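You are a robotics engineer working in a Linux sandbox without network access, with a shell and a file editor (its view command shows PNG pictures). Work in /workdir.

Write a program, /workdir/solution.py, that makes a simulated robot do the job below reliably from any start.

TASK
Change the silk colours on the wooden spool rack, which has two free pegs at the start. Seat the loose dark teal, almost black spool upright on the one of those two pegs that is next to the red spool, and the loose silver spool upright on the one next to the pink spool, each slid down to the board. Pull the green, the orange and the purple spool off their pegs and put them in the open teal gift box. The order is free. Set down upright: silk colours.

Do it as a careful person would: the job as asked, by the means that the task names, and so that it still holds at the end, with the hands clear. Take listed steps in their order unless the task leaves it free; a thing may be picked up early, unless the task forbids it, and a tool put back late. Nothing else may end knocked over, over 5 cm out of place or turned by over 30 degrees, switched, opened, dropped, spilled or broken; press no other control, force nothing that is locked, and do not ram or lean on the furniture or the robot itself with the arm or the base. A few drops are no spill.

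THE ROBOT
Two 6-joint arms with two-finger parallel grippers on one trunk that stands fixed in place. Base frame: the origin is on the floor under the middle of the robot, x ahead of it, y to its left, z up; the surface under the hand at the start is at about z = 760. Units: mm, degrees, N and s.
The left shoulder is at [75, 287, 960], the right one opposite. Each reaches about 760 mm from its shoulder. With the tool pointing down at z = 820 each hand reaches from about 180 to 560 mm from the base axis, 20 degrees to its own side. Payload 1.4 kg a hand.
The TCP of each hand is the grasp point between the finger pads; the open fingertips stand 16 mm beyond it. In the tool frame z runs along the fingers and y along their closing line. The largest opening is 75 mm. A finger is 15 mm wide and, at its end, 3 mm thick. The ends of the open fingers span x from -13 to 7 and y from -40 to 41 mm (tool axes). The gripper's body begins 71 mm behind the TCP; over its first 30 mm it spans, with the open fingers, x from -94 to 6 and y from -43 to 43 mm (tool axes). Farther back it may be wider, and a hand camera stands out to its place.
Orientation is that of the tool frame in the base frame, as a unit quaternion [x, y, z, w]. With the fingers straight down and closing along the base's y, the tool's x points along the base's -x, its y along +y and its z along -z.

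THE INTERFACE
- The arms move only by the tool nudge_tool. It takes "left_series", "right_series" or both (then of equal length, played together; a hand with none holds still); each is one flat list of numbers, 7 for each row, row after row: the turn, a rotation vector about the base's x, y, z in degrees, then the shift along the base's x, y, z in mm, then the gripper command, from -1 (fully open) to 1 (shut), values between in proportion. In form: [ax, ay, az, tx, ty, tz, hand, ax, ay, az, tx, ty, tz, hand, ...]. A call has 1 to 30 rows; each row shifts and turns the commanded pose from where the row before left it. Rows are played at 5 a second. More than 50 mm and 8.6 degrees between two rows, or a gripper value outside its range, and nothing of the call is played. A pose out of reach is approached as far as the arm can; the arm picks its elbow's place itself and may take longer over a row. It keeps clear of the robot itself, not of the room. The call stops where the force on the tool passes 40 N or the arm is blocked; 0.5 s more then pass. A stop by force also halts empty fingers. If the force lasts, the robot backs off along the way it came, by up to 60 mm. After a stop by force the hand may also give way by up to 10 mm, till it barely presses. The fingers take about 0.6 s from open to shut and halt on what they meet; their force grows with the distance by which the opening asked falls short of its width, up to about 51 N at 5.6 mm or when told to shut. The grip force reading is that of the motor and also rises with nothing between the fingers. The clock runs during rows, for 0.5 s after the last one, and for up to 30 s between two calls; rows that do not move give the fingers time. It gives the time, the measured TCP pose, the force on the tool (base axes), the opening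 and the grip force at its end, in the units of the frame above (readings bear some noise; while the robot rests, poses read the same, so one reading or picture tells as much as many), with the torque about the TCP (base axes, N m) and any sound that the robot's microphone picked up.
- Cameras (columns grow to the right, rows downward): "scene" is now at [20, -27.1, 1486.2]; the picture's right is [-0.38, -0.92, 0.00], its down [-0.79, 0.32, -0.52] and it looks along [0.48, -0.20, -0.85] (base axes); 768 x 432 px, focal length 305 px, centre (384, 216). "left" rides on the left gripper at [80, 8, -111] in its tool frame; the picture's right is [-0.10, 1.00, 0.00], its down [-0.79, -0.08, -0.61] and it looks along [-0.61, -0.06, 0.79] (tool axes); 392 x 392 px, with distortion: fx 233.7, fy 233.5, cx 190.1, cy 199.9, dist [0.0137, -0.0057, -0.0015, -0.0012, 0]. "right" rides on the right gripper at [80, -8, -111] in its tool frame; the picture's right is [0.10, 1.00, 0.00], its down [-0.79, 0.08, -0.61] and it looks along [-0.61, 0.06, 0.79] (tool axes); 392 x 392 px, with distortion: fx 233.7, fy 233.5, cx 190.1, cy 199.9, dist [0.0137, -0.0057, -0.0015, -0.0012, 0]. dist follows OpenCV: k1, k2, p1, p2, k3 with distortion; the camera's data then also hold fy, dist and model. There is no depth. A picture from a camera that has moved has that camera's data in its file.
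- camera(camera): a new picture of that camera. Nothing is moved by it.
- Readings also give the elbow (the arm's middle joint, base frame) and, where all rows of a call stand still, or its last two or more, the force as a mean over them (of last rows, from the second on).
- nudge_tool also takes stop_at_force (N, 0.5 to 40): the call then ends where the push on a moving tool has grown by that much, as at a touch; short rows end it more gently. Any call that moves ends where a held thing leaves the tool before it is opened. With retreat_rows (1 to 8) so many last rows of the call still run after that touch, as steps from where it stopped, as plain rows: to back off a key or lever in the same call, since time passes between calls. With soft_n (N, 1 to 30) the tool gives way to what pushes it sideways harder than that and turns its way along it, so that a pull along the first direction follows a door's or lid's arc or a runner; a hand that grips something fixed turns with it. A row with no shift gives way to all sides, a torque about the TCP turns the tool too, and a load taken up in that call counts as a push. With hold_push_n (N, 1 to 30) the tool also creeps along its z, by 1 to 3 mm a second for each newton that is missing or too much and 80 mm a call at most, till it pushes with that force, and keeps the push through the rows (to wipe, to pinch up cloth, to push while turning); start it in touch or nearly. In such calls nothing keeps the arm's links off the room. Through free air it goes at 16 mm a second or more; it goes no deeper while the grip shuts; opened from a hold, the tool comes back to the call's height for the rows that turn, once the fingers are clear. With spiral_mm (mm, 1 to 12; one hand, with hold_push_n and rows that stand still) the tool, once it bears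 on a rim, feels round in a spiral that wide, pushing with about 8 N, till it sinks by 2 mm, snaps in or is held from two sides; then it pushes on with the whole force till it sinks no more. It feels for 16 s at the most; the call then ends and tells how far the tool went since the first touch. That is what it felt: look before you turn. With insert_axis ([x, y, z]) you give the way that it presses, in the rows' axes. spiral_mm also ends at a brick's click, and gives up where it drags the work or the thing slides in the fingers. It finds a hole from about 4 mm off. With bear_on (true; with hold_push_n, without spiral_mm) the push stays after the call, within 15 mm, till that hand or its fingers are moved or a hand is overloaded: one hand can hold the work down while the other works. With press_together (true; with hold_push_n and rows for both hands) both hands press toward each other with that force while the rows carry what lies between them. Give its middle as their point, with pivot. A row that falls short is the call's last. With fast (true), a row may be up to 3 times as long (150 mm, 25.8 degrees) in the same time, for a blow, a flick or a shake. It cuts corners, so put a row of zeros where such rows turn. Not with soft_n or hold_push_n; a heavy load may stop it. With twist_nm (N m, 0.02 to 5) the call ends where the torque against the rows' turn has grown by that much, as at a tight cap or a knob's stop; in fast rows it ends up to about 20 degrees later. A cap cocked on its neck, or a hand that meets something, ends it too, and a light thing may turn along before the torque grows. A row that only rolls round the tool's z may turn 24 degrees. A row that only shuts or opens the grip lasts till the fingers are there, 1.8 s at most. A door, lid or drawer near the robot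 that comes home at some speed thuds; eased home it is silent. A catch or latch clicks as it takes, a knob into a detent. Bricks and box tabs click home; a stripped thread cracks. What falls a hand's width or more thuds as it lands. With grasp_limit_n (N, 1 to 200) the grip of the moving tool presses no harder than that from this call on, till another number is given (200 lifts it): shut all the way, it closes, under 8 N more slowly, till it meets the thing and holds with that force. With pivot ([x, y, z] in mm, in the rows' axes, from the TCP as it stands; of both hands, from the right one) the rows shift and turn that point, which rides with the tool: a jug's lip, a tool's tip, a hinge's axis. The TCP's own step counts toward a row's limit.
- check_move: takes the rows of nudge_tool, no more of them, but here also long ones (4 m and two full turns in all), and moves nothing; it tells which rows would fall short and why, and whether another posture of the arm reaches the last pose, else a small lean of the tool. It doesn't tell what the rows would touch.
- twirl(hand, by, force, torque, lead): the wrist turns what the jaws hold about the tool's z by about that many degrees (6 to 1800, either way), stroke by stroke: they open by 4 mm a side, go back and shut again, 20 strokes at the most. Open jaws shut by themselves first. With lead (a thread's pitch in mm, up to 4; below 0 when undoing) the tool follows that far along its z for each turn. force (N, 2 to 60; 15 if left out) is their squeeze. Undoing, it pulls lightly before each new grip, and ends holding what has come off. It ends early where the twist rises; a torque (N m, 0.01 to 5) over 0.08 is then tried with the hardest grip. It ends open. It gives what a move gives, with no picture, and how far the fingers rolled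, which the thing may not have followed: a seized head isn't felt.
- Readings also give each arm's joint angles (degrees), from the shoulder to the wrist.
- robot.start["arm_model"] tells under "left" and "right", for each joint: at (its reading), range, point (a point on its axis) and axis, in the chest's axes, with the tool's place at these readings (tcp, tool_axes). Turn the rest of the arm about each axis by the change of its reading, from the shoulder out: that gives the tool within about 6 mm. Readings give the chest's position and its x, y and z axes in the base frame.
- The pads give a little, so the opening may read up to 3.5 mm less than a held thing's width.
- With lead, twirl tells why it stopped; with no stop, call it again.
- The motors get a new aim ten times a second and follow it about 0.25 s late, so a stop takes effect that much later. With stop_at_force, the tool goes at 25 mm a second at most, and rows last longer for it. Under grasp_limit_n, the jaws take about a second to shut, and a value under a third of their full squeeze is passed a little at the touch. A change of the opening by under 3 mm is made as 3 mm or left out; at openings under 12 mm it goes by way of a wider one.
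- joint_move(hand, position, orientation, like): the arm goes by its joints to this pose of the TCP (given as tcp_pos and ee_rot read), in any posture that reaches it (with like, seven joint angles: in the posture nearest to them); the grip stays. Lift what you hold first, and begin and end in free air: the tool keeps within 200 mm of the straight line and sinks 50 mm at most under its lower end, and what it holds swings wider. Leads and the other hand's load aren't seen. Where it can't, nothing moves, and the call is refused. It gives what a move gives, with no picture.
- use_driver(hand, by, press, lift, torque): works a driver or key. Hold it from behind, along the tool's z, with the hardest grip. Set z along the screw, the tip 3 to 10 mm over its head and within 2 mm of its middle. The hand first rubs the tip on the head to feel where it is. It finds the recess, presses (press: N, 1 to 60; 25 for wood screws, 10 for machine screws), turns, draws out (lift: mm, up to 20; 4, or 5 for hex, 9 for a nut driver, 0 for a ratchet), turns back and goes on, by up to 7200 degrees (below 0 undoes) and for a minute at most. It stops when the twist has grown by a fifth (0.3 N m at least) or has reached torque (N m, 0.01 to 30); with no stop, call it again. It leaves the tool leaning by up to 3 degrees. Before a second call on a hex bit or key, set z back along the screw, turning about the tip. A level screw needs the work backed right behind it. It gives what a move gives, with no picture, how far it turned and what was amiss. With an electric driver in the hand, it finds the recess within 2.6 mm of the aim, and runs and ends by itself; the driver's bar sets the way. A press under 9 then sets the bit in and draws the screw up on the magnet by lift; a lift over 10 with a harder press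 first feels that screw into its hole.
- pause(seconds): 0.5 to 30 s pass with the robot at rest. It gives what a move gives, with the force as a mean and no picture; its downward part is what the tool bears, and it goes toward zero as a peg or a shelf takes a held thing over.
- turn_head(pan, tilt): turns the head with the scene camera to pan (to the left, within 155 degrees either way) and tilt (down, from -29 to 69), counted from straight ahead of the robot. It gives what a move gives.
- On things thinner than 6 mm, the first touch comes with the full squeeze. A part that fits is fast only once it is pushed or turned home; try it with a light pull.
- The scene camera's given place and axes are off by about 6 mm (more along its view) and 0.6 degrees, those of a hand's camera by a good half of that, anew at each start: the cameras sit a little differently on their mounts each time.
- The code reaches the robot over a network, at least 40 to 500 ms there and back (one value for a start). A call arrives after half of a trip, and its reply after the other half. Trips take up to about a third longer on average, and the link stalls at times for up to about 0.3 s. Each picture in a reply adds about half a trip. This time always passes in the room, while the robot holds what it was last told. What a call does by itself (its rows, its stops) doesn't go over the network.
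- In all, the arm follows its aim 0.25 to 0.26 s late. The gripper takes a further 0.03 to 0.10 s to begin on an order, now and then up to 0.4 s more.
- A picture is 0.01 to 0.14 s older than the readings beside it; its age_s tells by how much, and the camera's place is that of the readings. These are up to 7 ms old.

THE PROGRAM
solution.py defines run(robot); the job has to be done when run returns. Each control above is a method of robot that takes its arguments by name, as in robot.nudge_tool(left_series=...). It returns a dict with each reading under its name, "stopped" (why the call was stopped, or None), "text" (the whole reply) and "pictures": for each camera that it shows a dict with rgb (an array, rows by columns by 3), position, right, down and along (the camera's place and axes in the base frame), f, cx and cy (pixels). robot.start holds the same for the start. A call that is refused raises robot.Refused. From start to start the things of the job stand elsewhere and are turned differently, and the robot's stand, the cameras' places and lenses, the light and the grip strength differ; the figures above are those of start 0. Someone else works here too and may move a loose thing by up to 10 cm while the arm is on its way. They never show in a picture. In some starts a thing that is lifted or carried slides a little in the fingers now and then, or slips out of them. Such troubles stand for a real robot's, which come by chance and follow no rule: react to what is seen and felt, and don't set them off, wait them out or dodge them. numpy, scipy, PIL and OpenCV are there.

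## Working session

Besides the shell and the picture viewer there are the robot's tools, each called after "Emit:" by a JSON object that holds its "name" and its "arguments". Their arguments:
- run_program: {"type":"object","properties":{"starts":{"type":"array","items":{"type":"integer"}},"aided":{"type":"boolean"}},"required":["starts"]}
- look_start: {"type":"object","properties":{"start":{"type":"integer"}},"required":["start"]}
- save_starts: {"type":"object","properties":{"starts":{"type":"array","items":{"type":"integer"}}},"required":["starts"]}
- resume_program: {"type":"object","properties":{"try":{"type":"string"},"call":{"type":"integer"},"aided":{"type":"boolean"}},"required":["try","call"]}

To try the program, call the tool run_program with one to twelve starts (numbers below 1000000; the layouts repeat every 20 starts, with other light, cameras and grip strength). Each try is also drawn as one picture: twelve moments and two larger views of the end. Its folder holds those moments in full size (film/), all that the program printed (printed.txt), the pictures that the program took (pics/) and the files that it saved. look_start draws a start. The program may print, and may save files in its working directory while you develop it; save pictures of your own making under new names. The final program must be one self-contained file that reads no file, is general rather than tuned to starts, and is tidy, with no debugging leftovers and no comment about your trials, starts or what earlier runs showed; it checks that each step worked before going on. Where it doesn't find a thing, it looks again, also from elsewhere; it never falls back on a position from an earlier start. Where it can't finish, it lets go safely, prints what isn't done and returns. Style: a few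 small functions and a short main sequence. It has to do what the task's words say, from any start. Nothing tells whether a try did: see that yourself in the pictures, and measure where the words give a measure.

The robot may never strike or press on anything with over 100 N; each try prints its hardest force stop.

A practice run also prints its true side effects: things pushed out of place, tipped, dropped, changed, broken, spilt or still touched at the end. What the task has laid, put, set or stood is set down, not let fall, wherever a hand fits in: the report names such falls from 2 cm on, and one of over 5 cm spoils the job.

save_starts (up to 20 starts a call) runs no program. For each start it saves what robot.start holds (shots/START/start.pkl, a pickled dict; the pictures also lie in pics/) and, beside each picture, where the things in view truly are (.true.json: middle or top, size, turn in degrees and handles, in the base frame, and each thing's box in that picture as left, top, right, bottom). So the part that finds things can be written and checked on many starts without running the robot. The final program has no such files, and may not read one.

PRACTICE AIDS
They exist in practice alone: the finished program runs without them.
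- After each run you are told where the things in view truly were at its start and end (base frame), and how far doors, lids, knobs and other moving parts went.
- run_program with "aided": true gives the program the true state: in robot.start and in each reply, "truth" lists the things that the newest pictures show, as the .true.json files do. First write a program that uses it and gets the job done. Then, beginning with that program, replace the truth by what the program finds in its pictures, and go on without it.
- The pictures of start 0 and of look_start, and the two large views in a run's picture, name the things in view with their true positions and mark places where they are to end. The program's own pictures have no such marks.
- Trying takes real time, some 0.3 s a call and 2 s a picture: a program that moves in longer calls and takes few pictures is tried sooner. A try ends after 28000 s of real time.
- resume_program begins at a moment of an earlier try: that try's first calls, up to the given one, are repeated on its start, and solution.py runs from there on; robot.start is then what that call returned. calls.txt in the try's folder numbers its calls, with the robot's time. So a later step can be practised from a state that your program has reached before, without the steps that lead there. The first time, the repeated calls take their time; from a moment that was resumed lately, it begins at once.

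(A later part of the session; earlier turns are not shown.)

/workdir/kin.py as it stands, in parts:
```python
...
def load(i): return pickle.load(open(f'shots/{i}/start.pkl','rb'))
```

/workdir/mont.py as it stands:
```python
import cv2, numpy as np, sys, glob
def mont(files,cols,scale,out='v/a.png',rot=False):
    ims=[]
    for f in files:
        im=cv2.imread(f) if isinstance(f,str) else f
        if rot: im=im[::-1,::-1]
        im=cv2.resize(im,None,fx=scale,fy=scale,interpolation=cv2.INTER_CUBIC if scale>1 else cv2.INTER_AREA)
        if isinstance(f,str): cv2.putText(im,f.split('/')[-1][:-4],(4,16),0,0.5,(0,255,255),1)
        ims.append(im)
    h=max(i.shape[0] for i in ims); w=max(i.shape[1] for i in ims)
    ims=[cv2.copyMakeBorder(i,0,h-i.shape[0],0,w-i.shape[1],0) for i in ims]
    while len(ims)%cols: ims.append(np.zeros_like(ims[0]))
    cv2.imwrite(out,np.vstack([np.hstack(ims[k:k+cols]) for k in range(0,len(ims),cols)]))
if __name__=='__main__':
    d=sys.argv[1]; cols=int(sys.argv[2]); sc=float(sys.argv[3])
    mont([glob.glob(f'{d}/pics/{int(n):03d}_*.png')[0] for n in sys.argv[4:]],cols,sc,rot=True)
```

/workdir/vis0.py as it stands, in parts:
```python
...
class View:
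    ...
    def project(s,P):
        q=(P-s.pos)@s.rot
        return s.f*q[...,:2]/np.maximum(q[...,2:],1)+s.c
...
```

Emit:
{"name": "run_program", "arguments": {"starts": [17]}}

```text
start 17: the program ran to its end; ended at 200 s after 116 calls; force stops 0; side effects: none; picture: runs/005_start17/film.png
truly, at the start (base frame, mm): spare silk spool middle [518.0, 54.0, 788.0], turned 72.0 degrees; second front peg top [529.0, -49.0, 774.0], turned -135.0 degrees; spare silk spool middle [344.0, -33.0, 788.0], turned 17.0 degrees; fourth front peg top [461.0, -117.0, 774.0], turned -135.0 degrees; silk thread spool middle [540.0, -127.0, 802.0], turned -119.0 degrees; gift box middle [651.0, 152.0, 796.0], turned 149.0 degrees; silk thread spool middle [609.0, -59.0, 802.0], turned 147.0 degrees; silk thread spool middle [571.0, -93.0, 802.0], turned -166.0 degrees; silk thread spool middle [393.0, -183.0, 802.0], turned 100.0 degrees; silk thread spool middle [427.0, -153.0, 802.0], turned 53.0 degrees; silk thread spool middle [437.0, -228.0, 802.0], turned 22.0 degrees; silk thread spool middle [470.0, -196.0, 802.0], turned -25.0 degrees; silk thread spool middle [506.0, -159.0, 802.0], turned -72.0 degrees; silk thread spool middle [498.0, -83.0, 802.0], turned -41.0 degrees; glue cap middle [473.0, -262.0, 779.0], turned 49.0 degrees; spool rack middle [500.0, -122.0, 791.0], turned -135.0 degrees
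truly, at the end (base frame, mm): spare silk spool middle [518.0, 54.0, 788.0], turned 72.0 degrees; second front peg top [529.0, -49.0, 774.0], turned -135.0 degrees; spare silk spool middle [344.0, -33.0, 788.0], turned 17.0 degrees; fourth front peg top [461.0, -117.0, 774.0], turned -135.0 degrees; silk thread spool middle [540.0, -127.0, 802.0], turned -119.0 degrees; gift box middle [651.0, 152.0, 796.0], turned 149.0 degrees; silk thread spool middle [609.0, -59.0, 802.0], turned 147.0 degrees; silk thread spool middle [571.0, -93.0, 802.0], turned -166.0 degrees; oval stone middle [257.0, -529.0, 765.0], turned -128.0 degrees; oval stone middle [277.0, -530.0, 765.0], turned -56.0 degrees; round stone middle [312.0, -496.0, 765.0], turned -10.0 degrees; round stone middle [307.0, -509.0, 765.0], turned -59.0 degrees; round stone middle [300.0, -524.0, 765.0], turned 12.0 degrees; stone tray middle [290.0, -537.0, 767.0], turned -135.0 degrees; oval stone middle [282.0, -547.0, 765.0], turned -125.0 degrees; round stone middle [296.0, -548.0, 765.0], turned 25.0 degrees
```

```bash
cd /workdir; cat runs/005_start17/out.txt
```

```text
left 0 go [2.1 3.  8.2] [ 1.6 -0.4  6.1] [-1.3  0.2 -3.5] [-0.9  0.1 -3.3]
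left 0 dn [-0.2 -1.2  0.5] [-1.2 -0.8  1.3] [-0.2 -0.6  0.3] [-0.6  0.2 -0.8]
      up [ -2.1   2.  -21.1] [-0.9 -1.5  0. ]
left 0 go [ 2.5 -3.9  4. ] [-3.1  1.5 -2. ] [-1.4  1.1  1.2] [-1.7  0.4  1.1]
left 0 dn [ 1.3 -0.7  9.5] [-0.4  0.3  1.2] [ 0.  -0.1 -1.8] [0.1 0.3 1.8]
      up [ -1.9   1.2 -20.8] [-0.9 -1.3  0.1]
left 0 go [ 1.  -1.8 19.9] [-0.5 -0.4  0.2] [ 0.4  1.1 -0.4] [ 0.1  0.  -0.4]
left 0 dn [0.  0.2 2.1] [1.2 0.1 2.7] [ 0.  -0.2 -1.1] [-0.5  0.3 -0.1]
      up [ -1.6   0.4 -18.7] [-0.7 -1.4 -0. ]
left 6 go [ 2.  -2.9  5.3] [-0.9  1.8 -3.2] [-1.7 -0.6 -1.4] [ 1.5 -0.2  1.9]
left 6 dn [-1.7  0.2 -2.6] [-2.1  1.2 -6.2] [-2.5 -0.9 -1.5] [-2.3  0.8 -4.3]
      up [-2.2 -0.8 -1.6] [-0.2 -0.3  0.2]
left 6 go [ -1.    0.2 -11.2] [0.4 0.7 3.3] [ 0.6 -1.   3.6] [0.5 0.6 2.6]
left 6 dn [-4.7  2.3 -5.7] [-0.9  3.  -5.3] [-2.6 -0.1 -3.8] [ -1.6   3.  -10.4]
      up [ -2.9  -0.2 -14.9] [-0.7 -1.4  0.2]
left 6 go [-3.2  1.5 -2.1] [ 1.7 -0.9  8.9] [-3.8  2.5 -7.4] [-0.3  0.  -2.1]
left 6 dn [-2.4  0.9 -3. ] [-2.   1.  -0.7] [-2.7  2.  -5.9] [-2.3  1.  -4.3]
      up [ 0.  -0.8  0.6] [ 0.   0.1 -0. ]
right 0 go [ 2.7 -1.5  1.4] [0.9 1.6 1.6] [-0.6  0.2 -0.2] [0.1 0.5 0.1]
right 0 dn [1.1 0.6 2.8] [-0.4 -0.4  0.2] [-0.1 -0.3  0.8] [-0.6  0.4 -0.4]
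      up [ -3.4  -1.9 -14.8] [ 0.9 -1.6  0.1]
right 0 go [-0.2 -0.6 -0.5] [ 0.4 -0.3  0.2] [0.1 0.2 0.2] [0.2 0.3 3. ]
right 0 dn [2.6 1.1 7.5] [-2.3 -0.8  0.4] [1.2 0.7 2.8] [1.  0.3 0.3]
      up [ -3.4  -2.1 -14.2] [ 0.8 -1.3 -0.1]
right 0 go [ 0.2  2.2 10. ] [-0.5  0.6  1.7] [ 1.1 -0.5  1.2] [-0.1 -0.3 -0.6]
right 0 dn [-0.1 -0.   0.5] [0.1 0.4 0.4] [-0.1  0.5  0.7] [-0.6 -0.9 -0.8]
      up [-0.2 -0.9 -4.3] [ 0.2 -0.5  0.2]
right 6 go [ 0.4 -1.1  0.5] [-0.   1.   0.4] [ 0.6 -1.8 -0.2] [ 0.8  0.5 -0.4]
right 6 dn [-0.  -1.2 -2.9] [-0.4  0.7 -1.4] [-0.2 -1.1 -2.8] [-0.4  1.  -0.4]
      up [ 1.6 -1.6  1.4] [ 0.1  0.2 -0.1]
right 6 go [-0.3 -0.2 -2.6] [-1.2 -0.9  1.3] [0.6 0.4 1. ] [-1.2 -1.  -3.5]
right 6 dn [-2.9  0.1 -4.5] [-1.2 -1.3 -1.4] [ 0.1  1.2 -1.7] [-0.2 -0.7 -2.1]
      up [-0.6  0.5  0.7] [-0.3 -0.1  0.4]
right 6 go [ 0.6 -1.   1.4] [ 0.2  1.  -1.1] [ 0.4 -1.5 -2.9] [0.5 0.1 1. ]
right 6 dn [-0.8  0.3 -1.1] [-0.  -1.5 -2.6] [-0.   0.6 -0.7] [ 0.6 -1.2 -1.4]
      up [-0.3 -0.1 -0.8] [-0.1 -0.2 -0.2]
```

```bash
cd /workdir; cat > t8.py <<'E'
import pickle,cv2,numpy as np
from vis0 import *
from mont import mont
st,LOG=pickle.load(open('runs/002_start0/log.pkl','rb')); ims=[]
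for tag,c,r in LOG:
    if 'left_tcp_pos' in r: last=r
    if c=='scene':
        v=View(r['pictures']['scene']); R=Rot.from_quat(last['left_ee_rot']).as_matrix(); p=np.array(last['left_tcp_pos'])
        k=4; im=cv2.resize((255*(v.rgb/255.)**.6).astype(np.uint8)[...,::-1],None,fx=k,fy=k,interpolation=cv2.INTER_CUBIC)
        pr=lambda P:tuple((v.project(p+R@np.array(P,float))*k).astype(int).tolist())
        cv2.circle(im,pr([0,0,0]),3,(0,0,255),-1); cv2.circle(im,pr([80,8,-111]),3,(0,255,0),-1)
        cv2.circle(im,pr([85,8,-118]),int(25*v.f*k/np.linalg.norm(p+R@[85,8,-118]-v.pos)),(255,255,0),1)
        ims.append(cv2.getRectSubPix(im,(520,520),pr([30,0,-90])))
mont([ims[0],ims[1],ims[2]],3,1)
E
python3 t8.py
```

```text
(no output)
```

View /workdir/v/a.png

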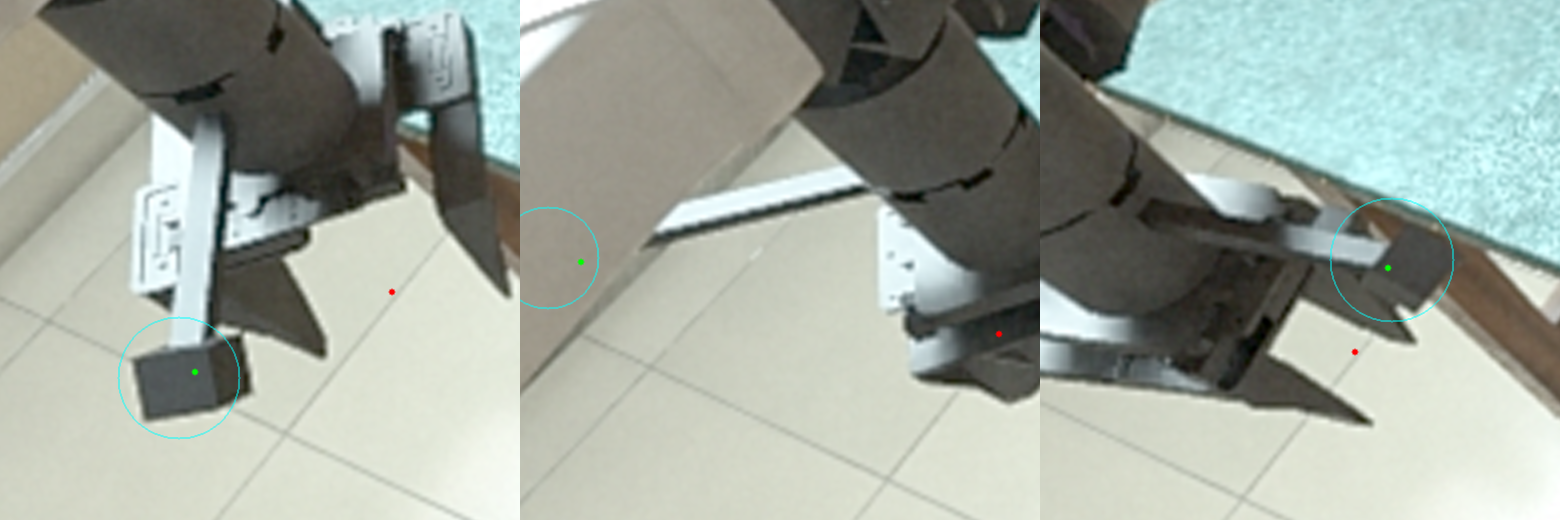

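```bash
cd /workdir; ls -la; cat core_arm.py
```

```text
total 216
drwxr-xr-x  7 agent agent   4096 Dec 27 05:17 .
drwxr-xr-x 22 root  root    4096 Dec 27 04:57 ..
-rw-r--r--  1 agent agent   4230 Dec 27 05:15 core_arm.py
-rw-r--r--  1 agent agent   1920 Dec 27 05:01 kin.py
-rw-r--r--  1 agent agent    911 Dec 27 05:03 mont.py
drwxr-xr-x  2 agent agent   4096 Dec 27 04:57 pics
-rw-r--r--  1 agent agent 110666 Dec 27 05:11 poses.pkl
-rw-r--r--  1 agent agent    906 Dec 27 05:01 reach.py
drwxr-xr-x  7 agent agent   4096 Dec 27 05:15 runs
drwxr-xr-x 22 agent agent   4096 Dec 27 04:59 shots
-rw-r--r--  1 agent agent   5474 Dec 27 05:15 solution.py
drwxr-xr-x  3 agent agent   4096 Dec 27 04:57 start0
-rw-r--r--  1 agent agent   1144 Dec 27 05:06 t1.py
-rw-r--r--  1 agent agent    630 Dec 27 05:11 t2.py
-rw-r--r--  1 agent agent   1525 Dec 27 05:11 t3.py
-rw-r--r--  1 agent agent   1613 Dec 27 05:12 t4.py
-rw-r--r--  1 agent agent   3744 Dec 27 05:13 t5.py
-rw-r--r--  1 agent agent   1961 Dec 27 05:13 t6.py
-rw-r--r--  1 agent agent    911 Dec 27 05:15 t7.py
-rw-r--r--  1 agent agent    843 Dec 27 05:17 t8.py
-rw-r--r--  1 agent agent   1111 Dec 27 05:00 tab.py
drwxr-xr-x  2 agent agent   4096 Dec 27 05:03 v
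-rw-r--r--  1 agent agent   8899 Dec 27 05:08 vis0.py
import cv2
import numpy as np
from scipy.ndimage import gaussian_filter1d
from scipy.spatial.transform import Rotation

UP = np.array([0.0, 0.0, 1.0])
JOINTS = [0, 1, 3, 4, 5, 6]
FRICTION = np.radians([0.2, 0.8, 0.6, 0.45, 0.3, 0.3])


class Trouble(Exception):
    """A step did not work as it should."""


def unit(v):
    return v / np.linalg.norm(v, axis=-1, keepdims=True)


def turn(vector):
    return Rotation.from_rotvec(vector).as_matrix()


def turn_between(a, b):
    return Rotation.from_matrix(b @ a.T).as_rotvec()


def leaning(heading, tilt):
    return turn([0, 0, heading]) @ turn([0, np.pi - tilt, 0])


class Arm:
    def __init__(self, robot, side):
        self.robot, self.side = robot, side
        start, model = robot.start, robot.start["arm_model"][side]
        chest, origin = np.array(start["chest axes"]), np.array(start["chest position"])
        self.home = np.radians(model["at"])[JOINTS]
        self.limits = np.radians(model["range"])[JOINTS]
        self.points = np.array(model["point"])[JOINTS] @ chest + origin
        self.axes = unit(np.array(model["axis"])[JOINTS] @ chest)
        self.tcp = np.array(model["tcp"]) @ chest + origin
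        self.tool = Rotation.from_matrix((np.array(model["tool_axes"]) @ chest).T).as_matrix()
        self.error = np.zeros(9)
        self.read(start)
        self.command, self.grip = self.joints, -1.0

    def forward(self, joints):
        rot, shift, axes, points = np.eye(3), np.zeros(3), [], []
        for axis, point, step in zip(self.axes, self.points, turn(self.axes * (joints - self.home)[:, None])):
            axes.append(rot @ axis)
            points.append(rot @ point + shift)
            shift, rot = shift + rot @ (point - step @ point), rot @ step
        pos = rot @ self.tcp + shift
        return pos, rot @ self.tool, np.vstack([np.cross(axes, pos - points).T, np.transpose(axes)])

    def inverse(self, pos, rot, joints):
        weight = np.array([1, 1, 1, 200, 200, 200])
        for _ in range(40):
            p, r, jac = self.forward(joints + self.error[3:])
            miss, jac = weight * np.r_[pos - self.error[:3] - p, turn_between(r, rot)], weight[:, None] * jac
            if np.linalg.norm(miss) < 0.05:
                break
            step = np.linalg.solve(jac.T @ jac + 30 * np.eye(6), jac.T @ miss)
            joints = np.clip(joints + step * min(1, 0.4 / np.abs(step).max()), *self.limits.T)
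            joints[2] = max(joints[2], np.radians(24))
        return joints, np.linalg.norm(miss)

    def read(self, reply):
        joints = np.radians(reply[self.side + "_joint angles"])[JOINTS]
        pos, _, jac = self.forward(joints)
        self.joints = joints + np.linalg.pinv(jac[:3]) @ (reply[self.side + "_tcp_pos"] - pos)
        self.opening = reply[self.side + "_opening"]; self.reply = reply

    def pose(self):
        pos, rot, _ = self.forward(self.joints + self.error[3:])
        return pos + self.error[:3], rot

    def move(self, pos, rot, speed=20, K=6):
        p0, r0 = self.pose()
        twist = turn_between(r0, rot)
        length = max(np.linalg.norm(pos - p0), 280 * np.linalg.norm(twist)) / speed
        count = int(np.ceil(length * 1.3 + 0.5)); t = np.arange(1, count + 1) / count
        joints, lag, commands = self.joints, self.command - self.joints, []
        for share in t - 0.1 * np.sin(2 * np.pi * t):
            aim, miss = self.inverse(p0 + share * (pos - p0), turn(share * twist) @ r0, joints)
            if miss > 3: raise Trouble("out of reach")
            wanted = np.clip(lag + K * (aim - joints), -FRICTION, FRICTION)
            lag = np.where(aim > joints, np.maximum(lag, wanted), np.minimum(lag, wanted))
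            joints = aim
            commands.append(aim + lag)
        self.play(commands + commands[-1:])

    def play(self, commands):
        poses = [self.forward(q)[:2] for q in [self.command] + commands]
        rows = [np.r_[np.degrees(turn_between(a[1], b[1])), b[0] - a[0], self.grip] for a, b in zip(poses, poses[1:])]
        for k in range(0, len(rows), 30):
            reply = self.robot.nudge_tool(**{self.side + "_series": np.ravel(rows[k:k + 30]).tolist()})
            self.read(reply)
        self.command = commands[-1]
```

```bash
cd /workdir; cat vis0.py; cat kin.py; cat mont.py
```

```text
import numpy as np, cv2
from scipy.spatial.transform import Rotation as Rot
from scipy.ndimage import gaussian_filter1d
UP=np.array([0,0,1.])
def unit(v): return v/np.linalg.norm(v,axis=-1,keepdims=True)
def turn(v): return Rot.from_rotvec(v).as_matrix()
def yaw(a): return turn([0,0,np.radians(a)])
class View:
    def __init__(s,pic):
        s.f,s.c=pic['f'],np.array([pic['cx'],pic['cy']]); rgb=np.ascontiguousarray(pic['rgb'])
        if 'dist' in pic:
            K=np.array([[s.f,0,s.c[0]],[0,pic['fy'],s.c[1]],[0,0,1]]); N=K.copy(); N[1,1]=s.f
            rgb=cv2.undistort(rgb,K,np.array(pic['dist'],float),None,N)
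        s.rgb=rgb; s.pos=np.array(pic['position'],float)
        s.rot=Rot.from_matrix(np.array([pic['right'],pic['down'],pic['along']]).T).as_matrix()
        s.feat=rgb.astype(np.float32)+20
        s.mask=np.zeros(rgb.shape[:2],np.uint8)
    def project(s,P):
        q=(P-s.pos)@s.rot
        return s.f*q[...,:2]/np.maximum(q[...,2:],1)+s.c
def sample(img,uv):
    uv=uv.astype(np.float32); sh=uv.shape[:-1]; uv=uv.reshape(-1,sh[-1],2)
    return cv2.remap(img,uv[...,0],uv[...,1],cv2.INTER_LINEAR,borderMode=cv2.BORDER_REPLICATE).reshape(sh+img.shape[2:])
class Thing:
    def __init__(s,pos,rot,slack):
        s.pos=np.array(pos,float); s.rot=rot; s.slack=np.array(slack,float); s.radius=0.
    def local(s,P): return (P-s.pos)@s.rot
def segment(a,b,n):
    a,b=np.array(a,float),np.array(b,float); t=(np.arange(n)+.5)[:,None]/n
    return np.hstack([a+t*(b-a),np.tile(unit(b-a),(n,1)),np.zeros((n,3))])
def arc(r,h,ang,grow=0):
    c,s_=np.cos(ang),np.sin(ang); z=0*ang
    return np.c_[r*c,r*s_,h+z,-s_,c,z,grow*c,grow*s_,z]
def sides(r,h0,h1,eye,n,grow=0):
    a=np.arctan2(eye[1],eye[0]); w=np.arccos(min(1,r/np.hypot(*eye[:2]))); out=[]
    for b in(a-w,a+w):
        d=np.array([np.cos(b),np.sin(b),0]); e=segment(r*d+h0*UP,r*d+h1*UP,n); e[:,6:]=grow*d; out.append(e)
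    return np.vstack(out)
def hits_tube(eye,P,r,h0,h1):
    d=P-eye; a=(d[:,:2]**2).sum(1)+1e-9; b=d[:,:2]@eye[:2]/a
    disc=b*b-(eye[:2]@eye[:2]-r*r)/a; w=np.sqrt(np.maximum(disc,0))
    t=np.sort((np.array([h0,h1])-eye[2])/(d[:,2:]+1e-9),axis=1)
    return (disc>0)&(np.maximum(np.maximum(-b-w,t[:,0]),0)<np.minimum(np.minimum(-b+w,t[:,1]),1))
def hits_block(eye,P,lo,hi):
    d=P-eye+1e-9; a=(lo-eye)/d; b=(hi-eye)/d
    return np.maximum(np.minimum(a,b).max(1),0)<np.minimum(np.maximum(a,b).min(1),1)
G=dict(core=9.7,neck=5.0,round=4.0,peg=3.0,H=57.)
class Spool(Thing):
    def __init__(s,pos,slack,r=13.):
        super().__init__(pos,np.eye(3),slack); s.radius=r
    def edges(s,eye):
        a=np.arctan2(eye[1],eye[0]); H=G['H']; k=G['round']; d=np.hypot(*eye[:2])
        near=np.linspace(-1.1,1.1,7); far=np.linspace(-1.3,1.3,7)
        b=np.arctan2(d*np.cos(near)-s.radius,eye[2]-G['neck']-k)
        e=[sides(s.radius,12,H-12,eye,7,1),arc(G['core'],H,a+np.pi+far),arc(G['core'],H-G['neck'],a+near)]
        s.kinds=[0]*14+[1]*7+[2]*7+[3]*7
        e.append(arc(s.radius-k+k*np.cos(b),G['neck']+k-k*np.sin(b),a+near,1))
        return np.vstack(e)
    def hides(s,eye,P): return hits_tube(eye,P,s.radius+1.5,0,G['H']+1)
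class Peg(Thing):
    def edges(s,eye):
        a=np.arctan2(eye[1],eye[0]); s.kinds=[4]*10+[5]*3
        return np.vstack([sides(G['peg'],10,46,eye,5),arc(G['peg'],48,a+np.pi+np.linspace(-.8,.8,3))])
    def hides(s,eye,P): return hits_tube(eye,P,4,0,48)
class Block(Thing):
    def __init__(s,pos,rot,slack,size,n):
        super().__init__(pos,rot,slack); s.size=np.array(size,float); s.n=n
    def edges(s,eye):
        x,y,h=s.size/[2,2,1]; c=np.array([[x,-y,0],[x,y,0],[-x,y,0],[-x,-y,0]]); e=[]; s.kinds=[]
        seen=[eye[0]>x,eye[1]>y,eye[0]<-x,eye[1]<-y]
        for i in range(4):
            a,b=c[i],c[(i+1)%4]; n=int(np.linalg.norm(b-a)/s.n); o=6 if h<20 else 10
            e.append(segment(a+h*UP,b+h*UP,n)); s.kinds+=[o+seen[i]]*n
            if seen[i]: e.append(segment(a,b,n)); s.kinds+=[o+2]*n
            if seen[i]!=seen[i-1]: e.append(segment(a,a+h*UP,int(h/s.n))); s.kinds+=[o+3]*int(h/s.n)
        return np.vstack(e)
    def hides(s,eye,P): return hits_block(eye,P,s.size*[-.5,-.5,0]+1,s.size*[.5,.5,1]-1)
def outline(view,things):
    rows=[];own=[];kinds=[]
    for i,t in enumerate(things):
        e=t.edges(t.local(view.pos)); e=(e.reshape(-1,3,3)@t.rot.T); e[:,0]+=t.pos
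        rows.append(e); own+=[i]*len(e); kinds+=t.kinds
    e=np.vstack(rows); own=np.array(own); P=e[:,0]; uv=view.project(P); h,w=view.mask.shape
    ok=(uv>5).all(1)&(uv<[w-6,h-6]).all(1)&((P-view.pos)@view.rot[:,2]>30)
    ok[ok]=view.mask[uv[ok,1].astype(int),uv[ok,0].astype(int)]==0
    for i,t in enumerate(things): ok&=(own==i)|~t.hides(t.local(view.pos),t.local(P))
    e,own,uv=e[ok],own[ok],uv[ok]
    tan=unit(view.project(e[:,0]+.1*e[:,1])-uv)
    return e,own,uv,tan,np.array(kinds)[ok]
def profile(view,uv,tan,L):
    nor=tan[:,::-1]*[1,-1]; s=np.arange(-L-3,L+3.1,.5)
    pts=uv[:,None]+s[:,None]*nor[:,None]
    v=sum(sample(view.feat,pts+k*tan[:,None]) for k in(-1.5,0,1.5))/3
    d=gaussian_filter1d(v,1.4,axis=1,order=1)/gaussian_filter1d(v,10,axis=1)
    g=np.linalg.norm(d-.6*d.mean(2,keepdims=True),axis=2)
    return s[6:-6],g[:,6:-6]*2,nor
def fit(view,things,slack,pivot,windows=(8,6,4,3,2,2,1.5,1.5)):
    sig=np.concatenate([slack]+[t.slack for t in things])+1e-6; total=np.zeros(len(sig)); pivot=pivot.copy()
    for w in windows:
        e,own,uv,tan,kinds=outline(view,things)
        s,g,nor=profile(view,uv,tan,np.ceil(2*w))
        peak=np.zeros_like(g); peak[:,1:-1]=g[:,1:-1]*(g[:,1:-1]>=g[:,2:])*(g[:,1:-1]>g[:,:-2])
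        sc=peak*np.exp(-.5*(s/w)**2); k=np.clip(sc.argmax(1),1,len(s)-2); i=np.arange(len(k))
        a,b,c=g[i,k-1],g[i,k],g[i,k+1]
        off=s[k]+np.clip(.25*(a-c)/(a-2*b+c-1e-9),-.25,.25)
        wt=np.clip(sc[i,k]/.08,0,1)**2/(1+(off/(.5*w))**2)/max(.6,.4*w)**2
        P=e[:,0]; q=(P-view.pos)@view.rot
        grad=np.c_[nor,-(nor*q[:,:2]).sum(1)/q[:,2]]*view.f/q[:,2:]@view.rot.T
        Jm=np.zeros((len(P),len(sig))); Jm[:,:3]=-grad; Jm[:,3:6]=-np.cross(P-pivot,grad)
        for j,t in enumerate(things):
            m=own==j; Jm[m,6+7*j:13+7*j]=np.c_[grad[m],np.cross(P[m]-t.pos,grad[m]),(grad[m]*e[m,2]).sum(1)]
        Jm*=sig; H=Jm.T@(Jm*wt[:,None])+np.eye(len(sig))
        d=sig*np.linalg.solve(H,Jm.T@(wt*off)-total/sig); total+=d
        R=turn(d[3:6]); view.pos=pivot+d[:3]+R@(view.pos-pivot); view.rot=R@view.rot; pivot+=d[:3]
        for t,x in zip(things,d[6:].reshape(-1,7)):
            t.pos=t.pos+x[:3]; t.rot=turn(x[3:6])@t.rot; t.radius+=x[6]
    good=(np.abs(off)<1)&(sc[i,k]>.04)
    return dict(total=total,good=good,own=own,off=off,uv=uv,nor=nor,kinds=kinds,grad=grad,e=e,sd=sig*np.sqrt(np.diag(np.linalg.inv(H))))
def coarse(view,things,pivot,L=36):
    best=(-1,)
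    g=np.stack([cv2.Sobel(cv2.GaussianBlur(np.log(view.feat)-.6*np.log(view.feat).mean(2,keepdims=True),(0,0),1.3),cv2.CV_32F,dx,1-dx)/8 for dx in(1,0)],-1)
    T=np.stack([(g[...,0]**2).sum(2),(g[...,0]*g[...,1]).sum(2),(g[...,1]**2).sum(2)],-1); T[view.mask>0]=0
    e,own,uv,tan,_=outline(view,things); nor=tan[:,::-1]*[1,-1]
    W=np.c_[nor[:,0]**2,2*nor[:,0]*nor[:,1],nor[:,1]**2].astype(np.float32)
    pos,rot=view.pos,view.rot; rng=np.random.default_rng(0); mean=np.zeros(6); sd=np.array([4,4,4,.06,.06,.06])
    for n in(3000,800,500,300,300):
        X=mean+sd*rng.standard_normal((n,6)); R=turn(X[:,3:])
        q=((e[None,:,0]-pivot-X[:,None,:3])@R+pivot-pos)@rot
        u=view.f*q[...,:2]/q[...,2:]+view.c
        sc=np.minimum(np.sqrt(np.abs((sample(T,u)*W).sum(-1))),.1).mean(1)
        top=X[np.argsort(-sc)[:3]]; mean=top[0] if n==3000 else top.mean(0); sd=sd*[.8,.8,.8,.4,.4,.4] if n==3000 else sd*.6
    R=turn(mean[3:]); view.pos=pivot+mean[:3]+R@(pos-pivot); view.rot=R@rot
def draw(view,r,k=3):
    im=cv2.resize(view.rgb[...,::-1],None,fx=k,fy=k,interpolation=cv2.INTER_CUBIC)
    im[cv2.resize(view.mask,None,fx=k,fy=k)>0]//=2
    for u,g in zip(r['uv'],r['good']): cv2.circle(im,tuple(((u+.5)*k-.5).round().astype(int).tolist()),1,(0,255,0) if g else (0,0,255),-1)
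    return im
def world(th):
    out=[]
    for t in th:
        if t['name']=='spool rack':
            out.append(Block(t['centre'][:2]+[760],yaw(t['yaw']),[0]*7,[300,125,14],10))
        elif t['name']=='gift box': out.append(Block(t['centre'][:2]+[760],yaw(t['yaw']),[.3,.3,0,0,0,.005,0],[98,98,73],7))
        elif 'silk' in t['name']: out.append(Spool(t['centre'][:2]+[t['foot_top_z'][0]],[.3,.3,0,0,0,0,.3],t['size'][0]/2))
        elif 'peg' in t['name']: out.append(Peg(t['top'],np.eye(3),[.3,.3,0,0,0,0,0]))
    return out
def handmask(view):
    v=cv2.GaussianBlur(view.rgb,(0,0),1).max(2)
    m=np.zeros_like(view.mask)
    for poly in([(125,160),(140,165),(140,290),(245,290),(243,165),(262,158),(392,275),(392,392),(0,392),(0,275)],):
        cv2.fillPoly(m,[np.array(poly)],1)
    view.mask=m
import numpy as np, pickle, json
from scipy.spatial.transform import Rotation as Rot
J=[0,1,3,4,5,6]
class Arm:
    def __init__(s,start,side):
        m=start['arm_model'][side]
        C=np.array(start['chest axes']).T; o=np.array(start['chest position'])
        s.q0=np.radians(np.array(m['at'])[J]); s.lim=np.radians(np.array(m['range'])[J])
        s.pt=np.array(m['point'])[J]@C.T+o; s.ax=np.array(m['axis'])[J]@C.T
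        s.ax/=np.linalg.norm(s.ax,axis=1)[:,None]
        s.p0=C@np.array(m['tcp'])+o; s.R0=Rot.from_matrix(C@np.array(m['tool_axes']).T).as_matrix()
    def fk(s,q,jac=False):
        Rs=Rot.from_rotvec(s.ax*(q-s.q0)[:,None]).as_matrix()
        R=np.eye(3); t=np.zeros(3); A=[];P=[]
        for i in range(6):
            A.append(R@s.ax[i]); P.append(R@s.pt[i]+t)
            t=t+R@(s.pt[i]-Rs[i]@s.pt[i]); R=R@Rs[i]
        p=R@s.p0+t; R=R@s.R0
        if not jac: return p,R
        A=np.array(A);P=np.array(P)
        return p,R,np.vstack([np.cross(A,p-P).T,A.T]),P
    def ik(s,p,R,q=None,it=60):
        q=s.q0.copy() if q is None else q.copy()
        for _ in range(it):
            p1,R1,Jm,_=s.fk(q,True)
            e=np.r_[p-p1,200*Rot.from_matrix(R@R1.T).as_rotvec()]
            if np.linalg.norm(e)<0.05: break
            Jm[3:]*=200
            d=np.linalg.solve(Jm.T@Jm+100*np.eye(6),Jm.T@e)
            d*=min(1,0.4/np.abs(d).max())
            q=np.clip(q+d,s.lim[:,0],s.lim[:,1]); q[2]=max(q[2],np.radians(14))
        return q,np.linalg.norm(e)
def tool(az,tilt):
    return (Rot.from_euler('z',az,degrees=True)*Rot.from_euler('y',180-tilt,degrees=True)).as_matrix()
def truth(i):
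    th={}
    for c in ['scene','right','left']:
        for t in json.load(open(f'shots/{i}/pics/000_{c}.true.json'))['things']:
            th[(t['name'],tuple(t.get('centre',t.get('top'))))]=t
    return list(th.values())
def load(i): return pickle.load(open(f'shots/{i}/start.pkl','rb'))
import cv2, numpy as np, sys, glob
def mont(files,cols,scale,out='v/a.png',rot=False):
    ims=[]
    for f in files:
        im=cv2.imread(f) if isinstance(f,str) else f
        if rot: im=im[::-1,::-1]
        im=cv2.resize(im,None,fx=scale,fy=scale,interpolation=cv2.INTER_CUBIC if scale>1 else cv2.INTER_AREA)
        if isinstance(f,str): cv2.putText(im,f.split('/')[-1][:-4],(4,16),0,0.5,(0,255,255),1)
        ims.append(im)
    h=max(i.shape[0] for i in ims); w=max(i.shape[1] for i in ims)
    ims=[cv2.copyMakeBorder(i,0,h-i.shape[0],0,w-i.shape[1],0) for i in ims]
    while len(ims)%cols: ims.append(np.zeros_like(ims[0]))
    cv2.imwrite(out,np.vstack([np.hstack(ims[k:k+cols]) for k in range(0,len(ims),cols)]))
if __name__=='__main__':
    d=sys.argv[1]; cols=int(sys.argv[2]); sc=float(sys.argv[3])
    mont([glob.glob(f'{d}/pics/{int(n):03d}_*.png')[0] for n in sys.argv[4:]],cols,sc,rot=True)
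```

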